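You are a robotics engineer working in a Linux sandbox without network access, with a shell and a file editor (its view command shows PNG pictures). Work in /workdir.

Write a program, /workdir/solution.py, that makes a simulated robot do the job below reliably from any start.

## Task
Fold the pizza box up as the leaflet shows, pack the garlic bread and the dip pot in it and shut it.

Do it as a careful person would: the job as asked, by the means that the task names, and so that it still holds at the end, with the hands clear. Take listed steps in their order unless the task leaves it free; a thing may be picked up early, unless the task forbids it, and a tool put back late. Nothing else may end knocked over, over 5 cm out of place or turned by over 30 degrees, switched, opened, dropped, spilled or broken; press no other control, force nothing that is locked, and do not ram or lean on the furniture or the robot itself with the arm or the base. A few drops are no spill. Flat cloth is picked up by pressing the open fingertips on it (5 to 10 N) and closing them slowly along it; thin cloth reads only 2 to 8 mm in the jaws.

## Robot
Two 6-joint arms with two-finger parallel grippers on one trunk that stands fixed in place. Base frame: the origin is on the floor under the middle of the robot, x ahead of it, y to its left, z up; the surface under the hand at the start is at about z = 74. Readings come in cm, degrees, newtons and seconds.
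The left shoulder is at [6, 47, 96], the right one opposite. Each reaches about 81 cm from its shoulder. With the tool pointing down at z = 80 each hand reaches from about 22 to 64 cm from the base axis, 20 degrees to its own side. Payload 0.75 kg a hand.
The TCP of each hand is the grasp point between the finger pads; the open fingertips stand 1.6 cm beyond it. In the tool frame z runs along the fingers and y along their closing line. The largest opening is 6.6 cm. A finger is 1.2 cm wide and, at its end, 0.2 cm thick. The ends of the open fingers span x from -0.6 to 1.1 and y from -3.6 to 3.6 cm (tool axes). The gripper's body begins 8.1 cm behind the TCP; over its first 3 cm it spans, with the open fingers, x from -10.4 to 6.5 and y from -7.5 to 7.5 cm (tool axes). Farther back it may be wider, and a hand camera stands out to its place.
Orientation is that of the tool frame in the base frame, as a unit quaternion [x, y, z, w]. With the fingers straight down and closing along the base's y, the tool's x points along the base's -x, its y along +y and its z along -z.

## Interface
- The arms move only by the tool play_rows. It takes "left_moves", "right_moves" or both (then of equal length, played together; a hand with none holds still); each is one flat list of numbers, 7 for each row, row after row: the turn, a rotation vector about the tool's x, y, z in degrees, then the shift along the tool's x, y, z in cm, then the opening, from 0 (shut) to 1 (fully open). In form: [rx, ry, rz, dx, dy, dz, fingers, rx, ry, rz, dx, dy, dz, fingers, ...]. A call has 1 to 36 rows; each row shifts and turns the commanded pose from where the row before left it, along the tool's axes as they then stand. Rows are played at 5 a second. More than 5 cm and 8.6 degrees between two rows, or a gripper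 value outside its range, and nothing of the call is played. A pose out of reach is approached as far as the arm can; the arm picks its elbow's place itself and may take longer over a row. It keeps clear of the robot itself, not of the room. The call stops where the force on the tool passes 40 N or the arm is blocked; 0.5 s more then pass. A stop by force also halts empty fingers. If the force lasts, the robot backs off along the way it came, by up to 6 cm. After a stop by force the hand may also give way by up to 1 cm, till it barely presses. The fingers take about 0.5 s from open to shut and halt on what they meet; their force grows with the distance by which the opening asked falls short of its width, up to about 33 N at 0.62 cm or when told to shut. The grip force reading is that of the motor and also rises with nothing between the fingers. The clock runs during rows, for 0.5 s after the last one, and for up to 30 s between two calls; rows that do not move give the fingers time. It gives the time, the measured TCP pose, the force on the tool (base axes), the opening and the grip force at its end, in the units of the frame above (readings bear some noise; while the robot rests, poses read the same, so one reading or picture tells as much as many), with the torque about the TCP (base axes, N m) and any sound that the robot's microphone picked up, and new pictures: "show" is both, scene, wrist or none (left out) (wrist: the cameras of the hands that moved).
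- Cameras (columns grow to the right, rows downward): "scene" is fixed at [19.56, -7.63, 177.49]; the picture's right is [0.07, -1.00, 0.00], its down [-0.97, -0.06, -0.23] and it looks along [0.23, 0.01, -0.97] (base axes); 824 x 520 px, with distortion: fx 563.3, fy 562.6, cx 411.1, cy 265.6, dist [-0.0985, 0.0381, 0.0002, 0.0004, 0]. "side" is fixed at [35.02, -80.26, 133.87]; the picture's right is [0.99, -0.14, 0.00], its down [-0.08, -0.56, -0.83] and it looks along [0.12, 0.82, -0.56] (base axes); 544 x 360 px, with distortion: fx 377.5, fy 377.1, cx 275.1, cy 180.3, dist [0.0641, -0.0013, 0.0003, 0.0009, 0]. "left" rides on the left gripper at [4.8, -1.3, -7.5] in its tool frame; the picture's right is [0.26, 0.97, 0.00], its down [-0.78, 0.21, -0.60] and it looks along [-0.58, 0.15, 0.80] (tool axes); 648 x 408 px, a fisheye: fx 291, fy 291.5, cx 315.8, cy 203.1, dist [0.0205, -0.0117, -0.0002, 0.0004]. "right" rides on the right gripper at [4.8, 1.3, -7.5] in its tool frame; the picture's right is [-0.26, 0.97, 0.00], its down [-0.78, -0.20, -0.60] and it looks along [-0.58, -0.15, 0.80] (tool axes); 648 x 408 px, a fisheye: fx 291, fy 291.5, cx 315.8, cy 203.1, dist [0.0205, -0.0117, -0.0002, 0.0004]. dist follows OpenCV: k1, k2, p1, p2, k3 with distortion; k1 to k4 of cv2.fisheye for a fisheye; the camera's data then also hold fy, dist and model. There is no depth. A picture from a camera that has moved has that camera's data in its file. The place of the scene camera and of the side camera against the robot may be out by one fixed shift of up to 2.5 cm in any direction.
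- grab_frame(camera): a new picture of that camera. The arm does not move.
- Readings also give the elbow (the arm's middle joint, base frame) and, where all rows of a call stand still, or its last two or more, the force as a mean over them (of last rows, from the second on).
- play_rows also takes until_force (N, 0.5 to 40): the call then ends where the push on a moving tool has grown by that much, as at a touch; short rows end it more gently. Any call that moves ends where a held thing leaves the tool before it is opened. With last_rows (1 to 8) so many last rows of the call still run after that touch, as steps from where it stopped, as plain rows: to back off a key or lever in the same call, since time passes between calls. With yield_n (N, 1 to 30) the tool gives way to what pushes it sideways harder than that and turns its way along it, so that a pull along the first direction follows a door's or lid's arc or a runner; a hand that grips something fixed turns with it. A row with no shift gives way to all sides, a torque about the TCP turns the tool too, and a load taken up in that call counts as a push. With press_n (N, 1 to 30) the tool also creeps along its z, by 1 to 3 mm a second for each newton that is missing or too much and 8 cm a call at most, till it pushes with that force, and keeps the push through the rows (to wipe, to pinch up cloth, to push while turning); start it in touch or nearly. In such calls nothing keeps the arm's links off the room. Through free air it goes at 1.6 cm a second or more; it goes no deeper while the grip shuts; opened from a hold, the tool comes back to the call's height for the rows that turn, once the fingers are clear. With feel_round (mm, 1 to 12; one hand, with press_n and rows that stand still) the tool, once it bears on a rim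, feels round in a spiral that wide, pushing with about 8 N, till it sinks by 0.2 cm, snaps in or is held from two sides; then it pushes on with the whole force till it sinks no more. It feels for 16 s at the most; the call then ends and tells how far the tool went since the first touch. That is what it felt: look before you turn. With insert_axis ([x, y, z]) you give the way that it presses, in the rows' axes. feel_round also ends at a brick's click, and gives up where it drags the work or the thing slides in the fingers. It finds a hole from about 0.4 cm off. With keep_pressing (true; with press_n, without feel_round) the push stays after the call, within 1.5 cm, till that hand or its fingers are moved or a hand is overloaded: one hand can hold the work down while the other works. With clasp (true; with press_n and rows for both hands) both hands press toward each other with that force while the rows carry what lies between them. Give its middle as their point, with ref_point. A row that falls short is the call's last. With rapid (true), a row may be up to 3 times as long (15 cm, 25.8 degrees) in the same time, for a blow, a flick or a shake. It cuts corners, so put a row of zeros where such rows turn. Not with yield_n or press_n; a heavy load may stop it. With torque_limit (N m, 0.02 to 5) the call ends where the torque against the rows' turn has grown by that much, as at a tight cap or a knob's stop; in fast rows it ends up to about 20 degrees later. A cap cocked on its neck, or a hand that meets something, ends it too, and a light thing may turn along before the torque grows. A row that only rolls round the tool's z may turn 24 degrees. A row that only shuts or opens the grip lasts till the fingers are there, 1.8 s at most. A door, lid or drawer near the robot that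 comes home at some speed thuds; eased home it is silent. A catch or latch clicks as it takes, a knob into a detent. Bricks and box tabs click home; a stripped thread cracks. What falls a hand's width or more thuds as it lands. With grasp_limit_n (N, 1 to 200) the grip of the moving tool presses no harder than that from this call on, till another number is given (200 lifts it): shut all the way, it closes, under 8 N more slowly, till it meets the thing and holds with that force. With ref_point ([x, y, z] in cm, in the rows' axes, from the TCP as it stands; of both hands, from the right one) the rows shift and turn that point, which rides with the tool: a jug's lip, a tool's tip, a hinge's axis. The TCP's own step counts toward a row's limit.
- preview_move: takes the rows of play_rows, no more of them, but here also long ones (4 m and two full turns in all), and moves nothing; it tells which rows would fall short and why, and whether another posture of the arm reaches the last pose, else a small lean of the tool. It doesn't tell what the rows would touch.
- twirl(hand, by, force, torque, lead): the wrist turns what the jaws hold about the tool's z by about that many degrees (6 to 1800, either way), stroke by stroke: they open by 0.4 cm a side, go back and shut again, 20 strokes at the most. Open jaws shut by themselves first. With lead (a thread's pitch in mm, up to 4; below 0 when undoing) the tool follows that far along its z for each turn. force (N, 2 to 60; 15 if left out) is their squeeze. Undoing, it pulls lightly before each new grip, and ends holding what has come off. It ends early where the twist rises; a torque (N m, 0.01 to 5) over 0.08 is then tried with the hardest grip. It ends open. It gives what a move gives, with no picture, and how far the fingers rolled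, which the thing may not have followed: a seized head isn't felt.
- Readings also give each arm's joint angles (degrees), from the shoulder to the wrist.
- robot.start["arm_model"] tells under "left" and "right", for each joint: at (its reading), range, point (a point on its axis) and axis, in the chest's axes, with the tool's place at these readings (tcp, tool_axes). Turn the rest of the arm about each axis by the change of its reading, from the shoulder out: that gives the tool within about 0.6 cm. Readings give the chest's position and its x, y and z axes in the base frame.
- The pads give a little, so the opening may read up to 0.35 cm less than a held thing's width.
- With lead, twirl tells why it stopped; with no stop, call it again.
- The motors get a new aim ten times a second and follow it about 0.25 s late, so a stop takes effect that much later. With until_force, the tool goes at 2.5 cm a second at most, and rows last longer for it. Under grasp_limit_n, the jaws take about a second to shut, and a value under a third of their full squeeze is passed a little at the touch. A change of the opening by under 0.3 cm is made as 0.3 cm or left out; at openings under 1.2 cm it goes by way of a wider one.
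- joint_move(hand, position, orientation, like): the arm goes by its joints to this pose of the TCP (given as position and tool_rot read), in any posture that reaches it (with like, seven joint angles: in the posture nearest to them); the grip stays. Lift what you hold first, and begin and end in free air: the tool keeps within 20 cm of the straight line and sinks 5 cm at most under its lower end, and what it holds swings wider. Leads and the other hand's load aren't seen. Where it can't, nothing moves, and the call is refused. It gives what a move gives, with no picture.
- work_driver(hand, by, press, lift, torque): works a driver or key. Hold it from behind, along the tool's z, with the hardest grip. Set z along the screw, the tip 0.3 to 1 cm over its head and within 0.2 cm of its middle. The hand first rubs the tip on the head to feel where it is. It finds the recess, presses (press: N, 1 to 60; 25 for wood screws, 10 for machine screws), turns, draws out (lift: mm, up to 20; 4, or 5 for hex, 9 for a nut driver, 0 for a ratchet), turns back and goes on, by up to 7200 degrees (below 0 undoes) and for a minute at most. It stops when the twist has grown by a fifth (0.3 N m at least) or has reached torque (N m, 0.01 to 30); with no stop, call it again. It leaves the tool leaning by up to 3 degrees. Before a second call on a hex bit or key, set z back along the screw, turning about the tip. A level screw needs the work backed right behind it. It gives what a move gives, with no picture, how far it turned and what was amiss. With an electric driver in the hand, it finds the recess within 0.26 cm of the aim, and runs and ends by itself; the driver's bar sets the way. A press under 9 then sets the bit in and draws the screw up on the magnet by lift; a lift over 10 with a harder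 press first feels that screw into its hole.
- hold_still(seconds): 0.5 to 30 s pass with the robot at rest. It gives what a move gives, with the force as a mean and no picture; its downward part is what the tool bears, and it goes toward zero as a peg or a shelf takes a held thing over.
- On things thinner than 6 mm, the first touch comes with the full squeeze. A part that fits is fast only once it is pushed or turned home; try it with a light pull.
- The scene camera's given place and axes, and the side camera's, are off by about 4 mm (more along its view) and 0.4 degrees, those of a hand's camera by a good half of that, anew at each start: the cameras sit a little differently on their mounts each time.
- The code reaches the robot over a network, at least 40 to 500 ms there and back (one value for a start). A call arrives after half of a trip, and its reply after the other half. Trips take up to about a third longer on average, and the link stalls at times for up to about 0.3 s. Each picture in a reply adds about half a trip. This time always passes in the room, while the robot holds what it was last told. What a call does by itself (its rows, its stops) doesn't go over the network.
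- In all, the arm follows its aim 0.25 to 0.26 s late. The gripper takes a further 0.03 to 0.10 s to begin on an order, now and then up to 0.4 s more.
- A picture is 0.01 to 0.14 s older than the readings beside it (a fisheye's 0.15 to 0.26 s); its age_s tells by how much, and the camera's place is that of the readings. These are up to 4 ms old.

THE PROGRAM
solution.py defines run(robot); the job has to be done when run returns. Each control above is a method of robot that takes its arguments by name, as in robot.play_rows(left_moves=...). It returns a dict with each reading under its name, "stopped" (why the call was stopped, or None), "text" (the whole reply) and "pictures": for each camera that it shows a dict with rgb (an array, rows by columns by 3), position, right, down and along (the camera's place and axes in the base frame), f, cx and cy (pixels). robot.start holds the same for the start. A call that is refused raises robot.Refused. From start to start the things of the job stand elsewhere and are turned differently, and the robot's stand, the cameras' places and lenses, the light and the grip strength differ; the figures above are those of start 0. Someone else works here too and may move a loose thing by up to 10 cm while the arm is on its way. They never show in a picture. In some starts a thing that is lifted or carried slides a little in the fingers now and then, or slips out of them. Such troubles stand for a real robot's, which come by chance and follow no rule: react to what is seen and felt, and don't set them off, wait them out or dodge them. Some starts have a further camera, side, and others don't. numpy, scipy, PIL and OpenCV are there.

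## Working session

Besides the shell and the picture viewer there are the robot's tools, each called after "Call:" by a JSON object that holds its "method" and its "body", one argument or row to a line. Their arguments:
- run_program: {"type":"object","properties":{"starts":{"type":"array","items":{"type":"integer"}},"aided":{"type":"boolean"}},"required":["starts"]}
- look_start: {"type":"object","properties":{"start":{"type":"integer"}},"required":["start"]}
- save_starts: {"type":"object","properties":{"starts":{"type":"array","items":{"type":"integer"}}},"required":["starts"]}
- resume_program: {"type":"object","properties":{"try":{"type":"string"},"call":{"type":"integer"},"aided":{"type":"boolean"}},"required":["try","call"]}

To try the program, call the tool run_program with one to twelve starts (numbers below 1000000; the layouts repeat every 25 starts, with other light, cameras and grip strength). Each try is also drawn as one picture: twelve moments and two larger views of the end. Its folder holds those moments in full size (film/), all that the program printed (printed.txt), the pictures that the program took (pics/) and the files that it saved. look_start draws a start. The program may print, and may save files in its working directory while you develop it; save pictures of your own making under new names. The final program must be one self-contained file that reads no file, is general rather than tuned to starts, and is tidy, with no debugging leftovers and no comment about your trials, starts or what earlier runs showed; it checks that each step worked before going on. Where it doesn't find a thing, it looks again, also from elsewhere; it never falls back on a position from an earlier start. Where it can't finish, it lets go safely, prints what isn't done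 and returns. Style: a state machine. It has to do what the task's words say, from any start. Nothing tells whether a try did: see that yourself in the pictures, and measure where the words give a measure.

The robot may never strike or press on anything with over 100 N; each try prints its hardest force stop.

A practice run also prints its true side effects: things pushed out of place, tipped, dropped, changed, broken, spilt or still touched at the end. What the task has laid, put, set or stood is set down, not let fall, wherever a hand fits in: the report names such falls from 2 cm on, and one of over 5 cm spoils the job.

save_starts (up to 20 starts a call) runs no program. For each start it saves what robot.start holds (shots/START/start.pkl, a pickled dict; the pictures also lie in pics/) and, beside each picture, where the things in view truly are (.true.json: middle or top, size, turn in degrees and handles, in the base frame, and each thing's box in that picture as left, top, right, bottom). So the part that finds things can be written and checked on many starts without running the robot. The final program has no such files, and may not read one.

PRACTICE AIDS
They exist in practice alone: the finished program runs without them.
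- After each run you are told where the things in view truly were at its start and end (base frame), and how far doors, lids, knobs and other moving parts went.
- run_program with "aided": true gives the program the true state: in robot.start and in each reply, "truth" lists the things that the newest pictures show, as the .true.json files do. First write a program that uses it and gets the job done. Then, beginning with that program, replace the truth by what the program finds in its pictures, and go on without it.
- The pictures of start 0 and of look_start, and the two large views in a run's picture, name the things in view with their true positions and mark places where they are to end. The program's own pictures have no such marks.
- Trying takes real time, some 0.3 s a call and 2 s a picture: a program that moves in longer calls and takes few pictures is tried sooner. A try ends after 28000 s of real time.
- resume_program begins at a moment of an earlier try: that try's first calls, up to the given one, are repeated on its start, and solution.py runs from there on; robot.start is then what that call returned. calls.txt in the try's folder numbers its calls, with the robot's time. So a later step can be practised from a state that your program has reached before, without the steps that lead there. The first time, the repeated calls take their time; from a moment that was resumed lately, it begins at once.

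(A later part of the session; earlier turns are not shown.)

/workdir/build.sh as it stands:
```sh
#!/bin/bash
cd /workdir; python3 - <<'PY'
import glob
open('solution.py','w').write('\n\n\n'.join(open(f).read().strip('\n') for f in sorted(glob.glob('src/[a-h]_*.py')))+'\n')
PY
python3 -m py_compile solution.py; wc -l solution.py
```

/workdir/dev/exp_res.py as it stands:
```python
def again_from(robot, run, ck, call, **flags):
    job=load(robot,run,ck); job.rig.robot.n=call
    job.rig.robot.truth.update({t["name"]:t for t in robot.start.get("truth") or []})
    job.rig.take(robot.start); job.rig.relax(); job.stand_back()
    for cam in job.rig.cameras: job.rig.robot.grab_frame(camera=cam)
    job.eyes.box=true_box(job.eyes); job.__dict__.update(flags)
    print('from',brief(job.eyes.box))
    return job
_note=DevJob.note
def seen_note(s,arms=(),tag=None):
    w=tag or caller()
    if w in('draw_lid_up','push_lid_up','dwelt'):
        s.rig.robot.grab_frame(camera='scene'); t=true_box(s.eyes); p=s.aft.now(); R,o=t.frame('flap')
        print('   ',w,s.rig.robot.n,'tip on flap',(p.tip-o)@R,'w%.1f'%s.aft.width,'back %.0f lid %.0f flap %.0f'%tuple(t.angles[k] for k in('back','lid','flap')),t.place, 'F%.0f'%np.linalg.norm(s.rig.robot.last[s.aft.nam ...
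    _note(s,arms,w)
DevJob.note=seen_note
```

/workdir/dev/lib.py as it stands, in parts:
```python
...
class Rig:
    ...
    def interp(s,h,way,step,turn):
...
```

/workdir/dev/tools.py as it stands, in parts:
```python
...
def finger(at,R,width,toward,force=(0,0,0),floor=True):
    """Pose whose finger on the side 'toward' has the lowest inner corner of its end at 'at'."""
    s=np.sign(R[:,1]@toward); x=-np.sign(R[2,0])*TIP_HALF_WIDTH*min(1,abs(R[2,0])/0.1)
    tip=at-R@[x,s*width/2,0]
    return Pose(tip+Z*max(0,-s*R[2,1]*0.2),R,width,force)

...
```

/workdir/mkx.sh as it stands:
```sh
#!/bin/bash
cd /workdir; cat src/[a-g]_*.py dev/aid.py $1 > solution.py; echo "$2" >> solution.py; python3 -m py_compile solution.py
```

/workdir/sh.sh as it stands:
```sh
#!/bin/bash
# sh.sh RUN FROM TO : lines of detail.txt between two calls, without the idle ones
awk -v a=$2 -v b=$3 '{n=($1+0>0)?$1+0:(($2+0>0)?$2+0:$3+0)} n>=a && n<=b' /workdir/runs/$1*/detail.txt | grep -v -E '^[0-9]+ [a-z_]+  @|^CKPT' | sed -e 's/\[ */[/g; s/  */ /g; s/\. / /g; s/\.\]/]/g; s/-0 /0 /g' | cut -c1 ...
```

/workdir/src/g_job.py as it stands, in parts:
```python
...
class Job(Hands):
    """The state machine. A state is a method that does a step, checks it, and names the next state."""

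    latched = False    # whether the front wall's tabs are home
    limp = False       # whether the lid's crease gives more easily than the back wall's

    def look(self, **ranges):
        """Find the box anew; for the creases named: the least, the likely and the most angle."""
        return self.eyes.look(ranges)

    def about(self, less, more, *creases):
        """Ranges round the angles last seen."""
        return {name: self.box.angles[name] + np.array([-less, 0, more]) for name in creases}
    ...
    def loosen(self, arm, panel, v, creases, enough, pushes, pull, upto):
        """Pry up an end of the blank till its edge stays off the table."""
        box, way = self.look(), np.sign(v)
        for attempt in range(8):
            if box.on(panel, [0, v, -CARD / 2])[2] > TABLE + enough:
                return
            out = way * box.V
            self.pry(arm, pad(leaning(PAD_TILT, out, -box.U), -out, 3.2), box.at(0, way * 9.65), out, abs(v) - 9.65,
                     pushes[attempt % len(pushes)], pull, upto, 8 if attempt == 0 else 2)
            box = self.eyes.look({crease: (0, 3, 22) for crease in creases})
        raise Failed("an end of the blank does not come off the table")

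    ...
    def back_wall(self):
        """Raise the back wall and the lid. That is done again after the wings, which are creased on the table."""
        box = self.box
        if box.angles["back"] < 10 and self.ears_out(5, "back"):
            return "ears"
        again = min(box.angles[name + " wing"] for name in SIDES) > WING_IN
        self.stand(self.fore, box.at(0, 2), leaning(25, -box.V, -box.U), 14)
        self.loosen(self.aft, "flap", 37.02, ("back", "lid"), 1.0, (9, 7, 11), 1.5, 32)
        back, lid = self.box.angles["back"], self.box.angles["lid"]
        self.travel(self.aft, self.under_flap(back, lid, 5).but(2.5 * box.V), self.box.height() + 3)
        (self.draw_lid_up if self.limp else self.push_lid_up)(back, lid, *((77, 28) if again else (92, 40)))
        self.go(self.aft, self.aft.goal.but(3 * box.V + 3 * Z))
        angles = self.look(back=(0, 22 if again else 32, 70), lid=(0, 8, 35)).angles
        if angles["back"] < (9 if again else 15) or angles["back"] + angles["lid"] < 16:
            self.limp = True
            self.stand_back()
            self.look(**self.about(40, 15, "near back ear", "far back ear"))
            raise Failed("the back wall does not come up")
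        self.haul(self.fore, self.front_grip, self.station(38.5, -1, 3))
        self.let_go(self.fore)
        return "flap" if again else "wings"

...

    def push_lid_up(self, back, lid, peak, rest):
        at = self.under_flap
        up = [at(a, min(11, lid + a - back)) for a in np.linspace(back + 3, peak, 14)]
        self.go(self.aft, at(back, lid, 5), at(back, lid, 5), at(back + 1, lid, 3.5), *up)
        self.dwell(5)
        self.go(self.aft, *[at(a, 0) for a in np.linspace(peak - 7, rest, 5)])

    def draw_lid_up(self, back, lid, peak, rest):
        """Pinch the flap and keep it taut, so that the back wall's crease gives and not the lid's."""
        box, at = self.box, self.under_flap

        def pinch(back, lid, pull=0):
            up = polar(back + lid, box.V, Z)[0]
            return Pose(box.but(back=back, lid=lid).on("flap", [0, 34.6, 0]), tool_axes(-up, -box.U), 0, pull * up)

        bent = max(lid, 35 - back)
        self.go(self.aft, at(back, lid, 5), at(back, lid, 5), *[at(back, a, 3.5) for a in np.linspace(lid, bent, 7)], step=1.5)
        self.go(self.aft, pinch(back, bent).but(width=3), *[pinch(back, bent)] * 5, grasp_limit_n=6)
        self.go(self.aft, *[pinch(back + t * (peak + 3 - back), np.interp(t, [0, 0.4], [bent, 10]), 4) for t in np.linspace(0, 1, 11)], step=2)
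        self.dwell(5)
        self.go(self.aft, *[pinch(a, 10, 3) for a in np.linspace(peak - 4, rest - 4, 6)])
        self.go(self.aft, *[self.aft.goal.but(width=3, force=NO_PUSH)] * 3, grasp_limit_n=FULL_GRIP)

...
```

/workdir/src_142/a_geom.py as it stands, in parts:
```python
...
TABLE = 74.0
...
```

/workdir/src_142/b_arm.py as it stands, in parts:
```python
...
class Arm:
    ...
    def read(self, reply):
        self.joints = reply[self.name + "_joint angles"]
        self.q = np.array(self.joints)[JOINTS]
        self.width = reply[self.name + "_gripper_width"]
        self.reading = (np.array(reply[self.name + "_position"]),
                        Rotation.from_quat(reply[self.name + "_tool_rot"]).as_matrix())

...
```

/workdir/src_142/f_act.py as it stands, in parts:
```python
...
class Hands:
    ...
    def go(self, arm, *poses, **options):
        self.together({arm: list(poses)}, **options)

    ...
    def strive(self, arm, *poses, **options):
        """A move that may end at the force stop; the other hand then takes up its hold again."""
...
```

```bash
cd /workdir
python3 - <<'PY'
p='src/g_job.py'; s=open(p).read()
s=s.replace('''        self.go(self.aft, *[pinch(back + t * (peak + 3 - back), np.interp(t, [0, 0.4], [bent, 10]), 4) for t in np.linspace(0, 1, 11)], step=2)
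''','''        taut = [pinch(back + t * (peak - back), np.interp(t, [0, 0.4], [bent, 10]), 4) for t in np.linspace(0, 1, 11)]
        self.strive(self.aft, *taut, step=2)
''')
s=s.replace('''        self.go(self.aft, *[pinch(a, 10, 3) for a in np.linspace(peak - 4, rest - 4, 6)])
''','''        self.go(self.aft, *[pinch(a, 10, 3) for a in np.linspace(peak - 7, rest - 4, 6)])
''')
s=s.replace('''        self.loosen(self.aft, "flap", 37.02, ("back", "lid"), 1.0, (9, 7, 11), 1.5, 32)
''','''        self.limp |= self.loosen(self.aft, "flap", 37.02, ("back", "lid"), 1.0, (9, 7, 11), 1.5, 32) > 3
''')
s=s.replace('''        """Pry up an end of the blank till its edge stays off the table."""''','''        """Pry up an end of the blank till its edge stays off the table. Returns how often it was pried."""''')
s=s.replace('''[2] > TABLE + enough:
                return
''','''[2] > TABLE + enough:
                return attempt
''')
s=s.replace("# whether the lid's crease gives more easily than the back wall's","# whether the lid's crease is so worked that it gives before the back wall's")
s=s.replace('''    def push_lid_up(self, back, lid, peak, rest):
''','''    def push_lid_up(self, back, lid, peak, rest):
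        """Lift the flap on the outer finger."""
''')
open(p,'w').write(s)
PY
diff src/g_job.py src_135/g_job.py | head -120
grep -h '^back_wall' runs/1[23]*/printed.txt | cut -c1-90 | head -50
./mkx.sh dev/exp_res.py 'def run(robot):
    if robot.start["time"]>1100: job=again_from(robot,"137_start134","back_wall2",707,limp=True)
    else: job=again_from(robot,"129_start8","back_wall",347,limp=True,stop_at="crease_wings")
    job.run("back_wall")'; grep -E '^(347|707) ' runs/129_start8/calls.txt runs/136_start134/calls.txt | cut -c1-120
```

```text
36d35
<     limp = False       # whether the lid's crease is so worked that it gives before the back wall's
201c200
<         """Pry up an end of the blank till its edge stays off the table. Returns how often it was pried."""
---
>         """Pry up an end of the blank till its edge stays off the table."""
205c204
<                 return attempt
---
>                 return
325,329c324,340
<         self.limp |= self.loosen(self.aft, "flap", 37.02, ("back", "lid"), 1.0, (9, 7, 11), 1.5, 32) > 3
<         back, lid = self.box.angles["back"], self.box.angles["lid"]
<         self.travel(self.aft, self.under_flap(back, lid, 5).but(2.5 * box.V), self.box.height() + 3)
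<         (self.draw_lid_up if self.limp else self.push_lid_up)(back, lid, *((77, 28) if again else (92, 40)))
<         self.go(self.aft, self.aft.goal.but(3 * box.V + 3 * Z))
---
>         self.loosen(self.aft, "flap", 37.02, ("back", "lid"), 1.0, (9, 7, 11), 1.5, 32)
>         box = self.box
> 
>         def at(back, lid, width=2.0):
>             raised, finger = box.but(back=back, lid=lid), pad(leaning(35, box.V, -box.U), -box.V, width)
>             if back + lid > 55:
>                 return finger(raised.on("flap", [0, 35, -CARD / 2]))
>             point = raised.on("flap", [0, 37.02, -CARD / 2]) - 2 * polar(55, box.V, Z)[0]
>             return finger(point + max(0.0, TABLE + 0.3 - point[2]) * polar(55, box.V, Z)[0])
> 
>         back, lid = box.angles["back"], box.angles["lid"]
>         self.travel(self.aft, at(back, lid, 5).but(2.5 * box.V), 2)
>         up = [at(a, min(11, lid + a - back)) for a in np.linspace(back + 3, 77 if again else 92, 14)]
>         self.go(self.aft, at(back, lid, 5), at(back, lid, 5), at(back + 1, lid, 3.5), *up)
>         self.dwell(5)
>         down = [at(a, 0) for a in (np.linspace(70, 28, 5) if again else np.linspace(85, 40, 5))]
>         self.go(self.aft, *down, down[-1].but(3 * box.V + 3 * Z))
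331,332c342
<         if angles["back"] < (9 if again else 15) or angles["back"] + angles["lid"] < 16:
<             self.limp = True
---
>         if angles["back"] < 5 or angles["back"] + angles["lid"] < 16:
334c344
<             self.look(**self.about(40, 15, "near back ear", "far back ear"))
---
>             self.eyes.look(self.about(40, 15, "near back ear", "far back ear"))
339,372d348
< 
<     def under_flap(self, back, lid, width=2.0):
<         """The aft hand with its outer finger under the end of the flap."""
<         box = self.box
<         raised, finger = box.but(back=back, lid=lid), pad(leaning(35, box.V, -box.U), -box.V, width)
<         if back + lid > 55:
<             return finger(raised.on("flap", [0, 35, -CARD / 2]))
<         point = raised.on("flap", [0, 37.02, -CARD / 2]) - 2 * polar(55, box.V, Z)[0]
<         return finger(point + max(0.0, TABLE + 0.3 - point[2]) * polar(55, box.V, Z)[0])
< 
<     def push_lid_up(self, back, lid, peak, rest):
<         """Lift the flap on the outer finger."""
<         at = self.under_flap
<         up = [at(a, min(11, lid + a - back)) for a in np.linspace(back + 3, peak, 14)]
<         self.go(self.aft, at(back, lid, 5), at(back, lid, 5), at(back + 1, lid, 3.5), *up)
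<         self.dwell(5)
<         self.go(self.aft, *[at(a, 0) for a in np.linspace(peak - 7, rest, 5)])
< 
<     def draw_lid_up(self, back, lid, peak, rest):
<         """Pinch the flap and keep it taut, so that the back wall's crease gives and not the lid's."""
<         box, at = self.box, self.under_flap
< 
<         def pinch(back, lid, pull=0):
<             up = polar(back + lid, box.V, Z)[0]
<             return Pose(box.but(back=back, lid=lid).on("flap", [0, 34.6, 0]), tool_axes(-up, -box.U), 0, pull * up)
< 
<         bent = max(lid, 35 - back)
<         self.go(self.aft, at(back, lid, 5), at(back, lid, 5), *[at(back, a, 3.5) for a in np.linspace(lid, bent, 7)], step=1.5)
<         self.go(self.aft, pinch(back, bent).but(width=3), *[pinch(back, bent)] * 5, grasp_limit_n=6)
<         taut = [pinch(back + t * (peak - back), np.interp(t, [0, 0.4], [bent, 10]), 4) for t in np.linspace(0, 1, 11)]
<         self.strive(self.aft, *taut, step=2)
<         self.dwell(5)
<         self.go(self.aft, *[pinch(a, 10, 3) for a in np.linspace(peak - 7, rest - 4, 6)])
<         self.go(self.aft, *[self.aft.goal.but(width=3, force=NO_PUSH)] * 3, grasp_limit_n=FULL_GRIP)
back_wall 438 p4 | back=30 lid=7
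back_wall 560  | back=20
back_wall 385 p4 | back=28
back_wall 507  | back=20
back_wall 463 p4 | back=29 lid=7 fbe=89
back_wall 589  | back=20
back_wall 1456 p4 | back=28
back_wall 1604  | back=19
back_wall 545 p4 | back=28 lid=6
back_wall 669  | back=20
back_wall 933 p4 | back=30 lid=5
back_wall 1058  | back=19
back_wall 627 p4 | back=30
back_wall 758  | back=19
back_wall 603 p0 p0 p1 p1 p1 p1 p1 p1 | 
back_wall 723 p1 p1 p1 p2 p3 | back=29
back_wall 895  | back=20
back_wall 470 p4 | back=28 lid=10
back_wall 587  | back=22
back_wall 376 p3 | back=32
back_wall 494  | back=19
back_wall 374 p4 | back=28 lid=7
back_wall 498  | back=20
back_wall 381 ! p1 p4 | back=30
back_wall 521  | back=20
back_wall 347 p0 p3 | back=29
back_wall 484  | back=20
back_wall 365 ! p4 | back=29 lid=6
back_wall 498  | back=19
runs/129_start8/calls.txt:347 585.8 s grab_frame
runs/136_start134/calls.txt:347 603.2 s play_rows
runs/136_start134/calls.txt:707 1203.7 s grab_frame
```

Call:
{"method": "resume_program", "body": {
  "try": "136_start134",
  "call": 707,
  "aided": true
}}

```text
start 134: the program ran to its end; ended at 1582 s after 234 calls; force stops 6, the hardest at 40 N; side effects: none; picture: runs/151_start134/film.png
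truly, at the start (base frame, cm): pizza box middle [42.1, -0.1, 74.1], turned 7.0 degrees; garlic bread middle [64.8, 45.7, 75.2], turned 167.0 degrees; pizza box inside top [42.1, 0.0, 74.3], turned 7.0 degrees; dip pot middle [50.8, -39.4, 75.1], turned 18.0 degrees; pizza box left back ear middle [29.1, 10.4, 74.1], turned to 0.0 degrees (shut 90.0, open 0.0); pizza box left side middle [30.6, -1.6, 74.1], turned to 0.0 degrees (shut 90.0, open 0.0); pizza box left front ear middle [32.1, -13.7, 74.1], turned to -0.0 degrees (shut 90.0, open 0.0); pizza box left lid wing middle [28.6, 22.4, 74.1], turned to 0.0 degrees (shut 90.0, open 0.0); pizza box back wall middle [40.6, 11.9, 74.1], turned to -0.0 degrees (shut 90.0, open 0.0); pizza box front wall middle [43.6, -12.2, 74.1], turned to -0.0 degrees (shut 90.0, open 0.0); pizza box lid middle [39.2, 23.4, 74.1], turned to 0.0 degrees (shut 90.0, open 0.0); pizza box wall top middle [44.0, -14.9, 74.1], turned to -0.0 degrees (shut 90.0, open 0.0); pizza box inner wall middle [44.3, -17.7, 74.1], turned to 0.0 degrees (shut 90.0, open 0.0); pizza box right back ear middle [52.1, 13.3, 74.1], turned to 0.0 degrees (shut 90.0, open 0.0); pizza box lid flap middle [37.8, 34.5, 74.1], turned to 0.0 degrees (shut 90.0, open 0.0); pizza box right lid wing middle [49.7, 25.0, 74.1], turned to 0.0 degrees (shut 90.0, open 0.0)
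truly, at the end (base frame, cm): pizza box middle [44.5, -6.2, 74.1], turned -13.0 degrees; garlic bread middle [41.9, -5.5, 75.5], turned 76.0 degrees; pizza box inside top [44.5, -6.0, 74.3], turned -13.0 degrees; dip pot middle [46.6, -10.3, 75.4], turned 125.0 degrees; pizza box lid middle [46.8, 3.7, 86.8], turned to 53.8 degrees (shut 90.0, open 0.0); pizza box wall top middle [42.4, -15.3, 79.1], turned to 90.5 degrees (shut 90.0, open 0.0); pizza box front wall middle [42.3, -15.6, 76.6], turned to 89.4 degrees (shut 90.0, open 0.0); pizza box inner wall middle [42.4, -14.9, 76.6], turned to 88.6 degrees (shut 90.0, open 0.0); pizza box lid flap middle [45.8, -0.6, 96.5], turned to 46.7 degrees (shut 90.0, open 0.0); pizza box right lid wing middle [54.4, -0.1, 86.6], turned to 102.0 degrees (shut 90.0, open 0.0); pizza box left lid wing middle [38.2, 3.7, 86.6], turned to 101.9 degrees (shut 90.0, open 0.0); pizza box back wall middle [47.0, 4.7, 76.1], turned to 52.4 degrees (shut 90.0, open 0.0); pizza box right back ear middle [52.8, 1.5, 76.5], turned to 88.4 degrees (shut 90.0, open 0.0); pizza box left back ear middle [40.4, 4.4, 76.5], turned to 88.9 degrees (shut 90.0, open 0.0); pizza box right side middle [53.3, -8.2, 76.6], turned to 91.6 degrees (shut 90.0, open 0.0); pizza box left side middle [35.6, -4.1, 76.6], turned to 91.6 degrees (shut 90.0, open 0.0)
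truly, parts that move: pizza box left back ear turns from 90 (shut) to 0 (open) degrees: 0 at the start, 0 to 114 on the way, 88.9 at the end; pizza box left side turns from 90 (shut) to 0 (open) degrees: 0 at the start, 0 to 91.6 on the way, 91.6 at the end; pizza box left front ear turns from 90 (shut) to 0 (open) degrees: -0 at the start, -0 to 89.6 on the way, 89.6 at the end; pizza box left lid wing turns from 90 (shut) to 0 (open) degrees: 0 at the start, 0 to 107.6 on the way, 101.9 at the end; pizza box back wall turns from 90 (shut) to 0 (open) degrees: -0 at the start, -0 to 90.6 on the way, 52.4 at the end; pizza box front wall turns from 90 (shut) to 0 (open) degrees: -0 at the start, -0 to 90.5 on the way, 89.4 at the end; pizza box lid turns from 90 (shut) to 0 (open) degrees: 0 at the start, 0 to 87.1 on the way, 53.8 at the end; pizza box wall top turns from 90 (shut) to 0 (open) degrees: -0 at the start, -0 to 90.6 on the way, 90.5 at the end
from front=89 top=89 inner=90 back=2 lid=13 flap=1 ns=90 nfe=90 nbe=88 nw=102 fs=89 ffe=90 fbe=82 fw=102 @35.0,2.1,-1
    draw_lid_up 724 tip on flap [-0.  34.3  0.8] w3.5 back 8 lid 25 flap 1 [35.1  2.4 -0.8] F10
    draw_lid_up 726 tip on flap [-0.2 34.2 -0.1] w0.2 back 8 lid 25 flap 1 [35.1  2.4 -0.5] F5
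    draw_lid_up 728 tip on flap [-0.2 34.8 -0.1] w0.2 back 64 lid 26 flap -2 [35.1  2.4 -1. ] F22
    dwelt 730 tip on flap [-0.2 34.8  0. ] w0.2 back 65 lid 25 flap -2 [35.1  2.4 -1. ] F16
    draw_lid_up 732 tip on flap [-0.1 34.8 -0. ] w0.2 back 15 lid 21 flap -2 [35.1  2.4 -0.8] F5
    draw_lid_up 734 tip on flap [-0.2 34.6 -1.3] w3.0 back 18 lid 20 flap -2 [35.1  2.4 -0.8] F5
  ? 739 back_wall [-0.0 -0.0 0.1] lid=20-9
back_wall 714  | back=18 lid=18
    dwelt 755 tip on flap [-0.5 31.7  0.6] w0.6 back 20 lid 26 flap 102 [38.6 -0.7  2. ] F14
flap 743 F | flap=57
pack 762  | 
shut 814  | back=91 lid=87 flap=27
Setback in shutting the lid: the robot stopped.
shut 846  | back=70 lid=59 flap=47 nbe=114 nw=108 fbe=111 fw=109
Setback in shutting the lid: the robot stopped.
shut 866  | fw=103
Setback in shutting the lid: the robot stopped.
shut 886  | nbe=108
Setback in shutting the lid: the robot stopped.
shut 906  | fbe=105
Setback in shutting the lid: the robot stopped.
shut 926  | 
Setback in shutting the lid: the robot stopped.
Not done: shutting the lid.
```

Call:
{"method": "resume_program", "body": {
  "try": "129_start8",
  "call": 347,
  "aided": true
}}

```text
start 8: the program ran to its end; ended at 789 s after 137 calls; force stops 4, the hardest at 41 N; side effects: none; picture: runs/152_start8/film.png
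truly, at the start (base frame, cm): pizza box middle [43.6, 6.7, 74.1], turned 178.0 degrees; garlic bread middle [45.6, 40.9, 75.2], turned -121.0 degrees; pizza box inside top [43.6, 6.5, 74.3], turned 178.0 degrees; dip pot middle [56.0, -35.7, 75.1], turned 123.0 degrees; pizza box right front ear middle [32.4, 19.3, 74.1], turned to -0.0 degrees (shut 90.0, open 0.0); pizza box front wall middle [44.0, 18.8, 74.1], turned to -0.0 degrees (shut 90.0, open 0.0); pizza box wall top middle [44.1, 21.6, 74.1], turned to -0.0 degrees (shut 90.0, open 0.0); pizza box inner wall middle [44.2, 24.3, 74.1], turned to 0.0 degrees (shut 90.0, open 0.0); pizza box right side middle [32.0, 7.1, 74.1], turned to 0.0 degrees (shut 90.0, open 0.0); pizza box right back ear middle [31.6, -5.0, 74.1], turned to 0.0 degrees (shut 90.0, open 0.0); pizza box left front ear middle [55.6, 18.5, 74.1], turned to -0.0 degrees (shut 90.0, open 0.0); pizza box right lid wing middle [32.2, -17.0, 74.1], turned to 0.0 degrees (shut 90.0, open 0.0); pizza box back wall middle [43.2, -5.4, 74.1], turned to -0.0 degrees (shut 90.0, open 0.0); pizza box lid middle [42.8, -17.0, 74.1], turned to 0.0 degrees (shut 90.0, open 0.0); pizza box left side middle [55.2, 6.3, 74.1], turned to 0.0 degrees (shut 90.0, open 0.0); pizza box left back ear middle [54.8, -5.8, 74.1], turned to 0.0 degrees (shut 90.0, open 0.0)
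truly, at the end (base frame, cm): pizza box middle [38.2, 0.6, 74.1], turned 177.0 degrees; garlic bread middle [56.4, 49.0, 75.2], turned -180.0 degrees; pizza box inside top [38.2, 0.4, 74.3], turned 177.0 degrees; dip pot middle [57.2, -49.0, 75.1], turned 124.0 degrees; pizza box wall top middle [38.7, 9.9, 79.1], turned to 84.2 degrees (shut 90.0, open 0.0); pizza box right lid wing middle [27.1, -22.9, 76.1], turned to 51.0 degrees (shut 90.0, open 0.0); pizza box front wall middle [38.7, 10.3, 76.6], turned to 89.4 degrees (shut 90.0, open 0.0); pizza box inner wall middle [38.7, 9.6, 76.7], turned to 94.9 degrees (shut 90.0, open 0.0); pizza box lid flap middle [36.4, -34.2, 75.0], turned to 0.0 degrees (shut 90.0, open 0.0); pizza box lid middle [37.0, -23.1, 74.5], turned to 2.3 degrees (shut 90.0, open 0.0); pizza box right side middle [29.0, 1.1, 76.6], turned to 88.9 degrees (shut 90.0, open 0.0); pizza box right back ear middle [31.3, -8.5, 76.7], turned to 87.4 degrees (shut 90.0, open 0.0); pizza box left lid wing middle [46.9, -23.9, 76.0], turned to 48.6 degrees (shut 90.0, open 0.0); pizza box back wall middle [37.6, -11.5, 74.2], turned to 0.1 degrees (shut 90.0, open 0.0); pizza box left back ear middle [44.2, -9.1, 76.7], turned to 88.0 degrees (shut 90.0, open 0.0); pizza box left side middle [47.4, 0.1, 76.6], turned to 88.9 degrees (shut 90.0, open 0.0)
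truly, parts that move: pizza box right front ear turns from 90 (shut) to 0 (open) degrees: -0 at the start, -23.4 to 147.7 on the way, 89.6 at the end; pizza box front wall turns from 90 (shut) to 0 (open) degrees: -0 at the start, -0 to 91.4 on the way, 89.4 at the end; pizza box wall top turns from 90 (shut) to 0 (open) degrees: -0 at the start, -0.2 to 121 on the way, 84.2 at the end; pizza box inner wall turns from 90 (shut) to 0 (open) degrees: 0 at the start, -1 to 108.3 on the way, 94.9 at the end; pizza box right side turns from 90 (shut) to 0 (open) degrees: 0 at the start, -0.1 to 144.6 on the way, 88.9 at the end; pizza box right back ear turns from 90 (shut) to 0 (open) degrees: 0 at the start, -19.9 to 149.1 on the way, 87.4 at the end; pizza box left front ear turns from 90 (shut) to 0 (open) degrees: -0 at the start, -35.3 to 140.3 on the way, 89.6 at the end; pizza box right lid wing turns from 90 (shut) to 0 (open) degrees: 0 at the start, 0 to 93.7 on the way, 51 at the end
from front=90 top=82 inner=97 ns=89 nfe=90 nbe=87 fs=89 ffe=90 fbe=84 @34.9,-4.1,181
    draw_lid_up 418 tip on flap [-0.3 34.4  0.8] w3.5 back 12 lid 20 flap 1 [ 35.2  -4.6 180.5] F10
    draw_lid_up 420 tip on flap [-0.2 34.4 -0.1] w0.2 back 12 lid 21 flap 2 [ 35.2  -4.6 180.5] F4
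    draw_lid_up 422 tip on flap [ 0.1 34.5 -0.1] w0.2 back 90 lid 13 flap -0 [ 35.1  -4.8 180. ] F29
    dwelt 424 tip on flap [ 0.1 34.6 -0. ] w0.2 back 90 lid 12 flap -0 [ 35.1  -4.8 180. ] F23
    draw_lid_up 426 tip on flap [-0.3 34.5 -0.1] w0.2 back 40 lid 5 flap 0 [ 35.1  -4.7 181. ] F5
    draw_lid_up 428 tip on flap [-0.2 34.6  0.7] w3.0 back 38 lid 5 flap 0 [ 35.1  -4.7 181. ] F5
back_wall 354 ! ! ! p0 ! p0 p4 | back=32
    dwelt 452 tip on flap [ 8.4 29.3  2.4] w0.7 back 30 lid 7 flap 0 [ 38.6   0.  176. ] F15
    dwelt 467 tip on flap [-8.9 28.5  1.9] w0.6 back 31 lid 7 flap 0 [ 38.7   0.  177. ] F12
    dwelt 479 tip on flap [-0.1 23.   0.1] w0.2 back 0 lid -0 flap 0 [ 38.7   0.  176.9] F15
wings 437 F F | back=0 nw=51 fw=49
The box is folded, packed and shut.
```

```bash
cd /workdir; ./build.sh
```

```text
2034 solution.py
```

```bash
cd /workdir; tail -5 solution.py; ./sh.sh 151 814 870
```

```text
def run(robot):
    rig = Rig(robot)
    Job(rig, Eyes(rig)).run()
814 FIND garlic bread None [0 0 -2]
818 LOOK lower_lid [-0.02 -0.04 0.7] 
820 lower_lid r[-0.1 -0.1 0 ] F14 d39p44 @38.5,-1.6,2
822 lower_lid l[-0.1 -0.1 -0.2] F10 d31p52 @38.5,-1.6,2
823 lower_lid l[0.2 -1.1 2.4] F33 d43p30 back=90 lid=57 nbe=90 fbe=90 @38.5,-1.7,2
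825 tuck l[0.2 -1.1 2.6] F35 d43p30 lid=60 @38.6,-1.8,2
829 LOOK tuck [-0.11 0.03 0.4] lid=71-3 flap=57+11
830 tuck lid=78 @38.6,-1.8,2
834 tuck r[-0.4 1.1 0.6] F14 d42p39 l[0.2 -1.2 2.4] F29 d43p30 lid=84 nbe=92 @38.7,-1.8,2
 STOP 835 stopped in row 5 (left hand): the force on the tool passed its limit at 40 N (the readings are from after the 
837 tuck r[0 0 0] F7 d41p38 l[0 0 0] F3 d44p31 lid=87 flap=27 @38.7,-1.8,2
840 withdraw l[0.1 -0.2 -0.3] F16 d42p35 flap=31 @38.7,-1.8,2
841 withdraw r[0.3 0.2 -0.1] F17 d40p43 back=83 lid=65 flap=47 nbe=89 @38.6,-2.2,2
842 stand_back back=53 lid=54 @38.6,-2.2,2
846 LOOK look_again [-0.03 -0.09 0.5] 
850 LOOK lower_lid [-0.04 -0.11 0.4] 
851 lower_lid fbe=88 @38.6,-2.2,2
852 lower_lid r[-0.1 0.1 0 ] F12 d39p45 @38.6,-2.2,2
854 lower_lid l[-0.1 0.3 -0.1] F14 d39p38 @38.6,-2.2,2
 STOP 855 stopped in row 12 (left hand): the force on the tool passed its limit at 40 N (the readings are from after the
857 lower_lid l[0 0 0] F7 d42p31 back=70 lid=59 nbe=114 nw=108 fs=92 fbe=111 fw=109 @39.6,-3.0,0
860 withdraw l[0.1 -0.2 0.2] F16 d40p36 back=52 lid=54 nbe=89 nw=102 fbe=88 fw=102 @39.6,-2.9,0
861 withdraw r[0 0 -0.2] F16 d37p48 @39.6,-2.8,0
866 LOOK look_again [-0.12 -0.09 0.7] 
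870 LOOK lower_lid [-0.10 -0.10 0.6] 
```

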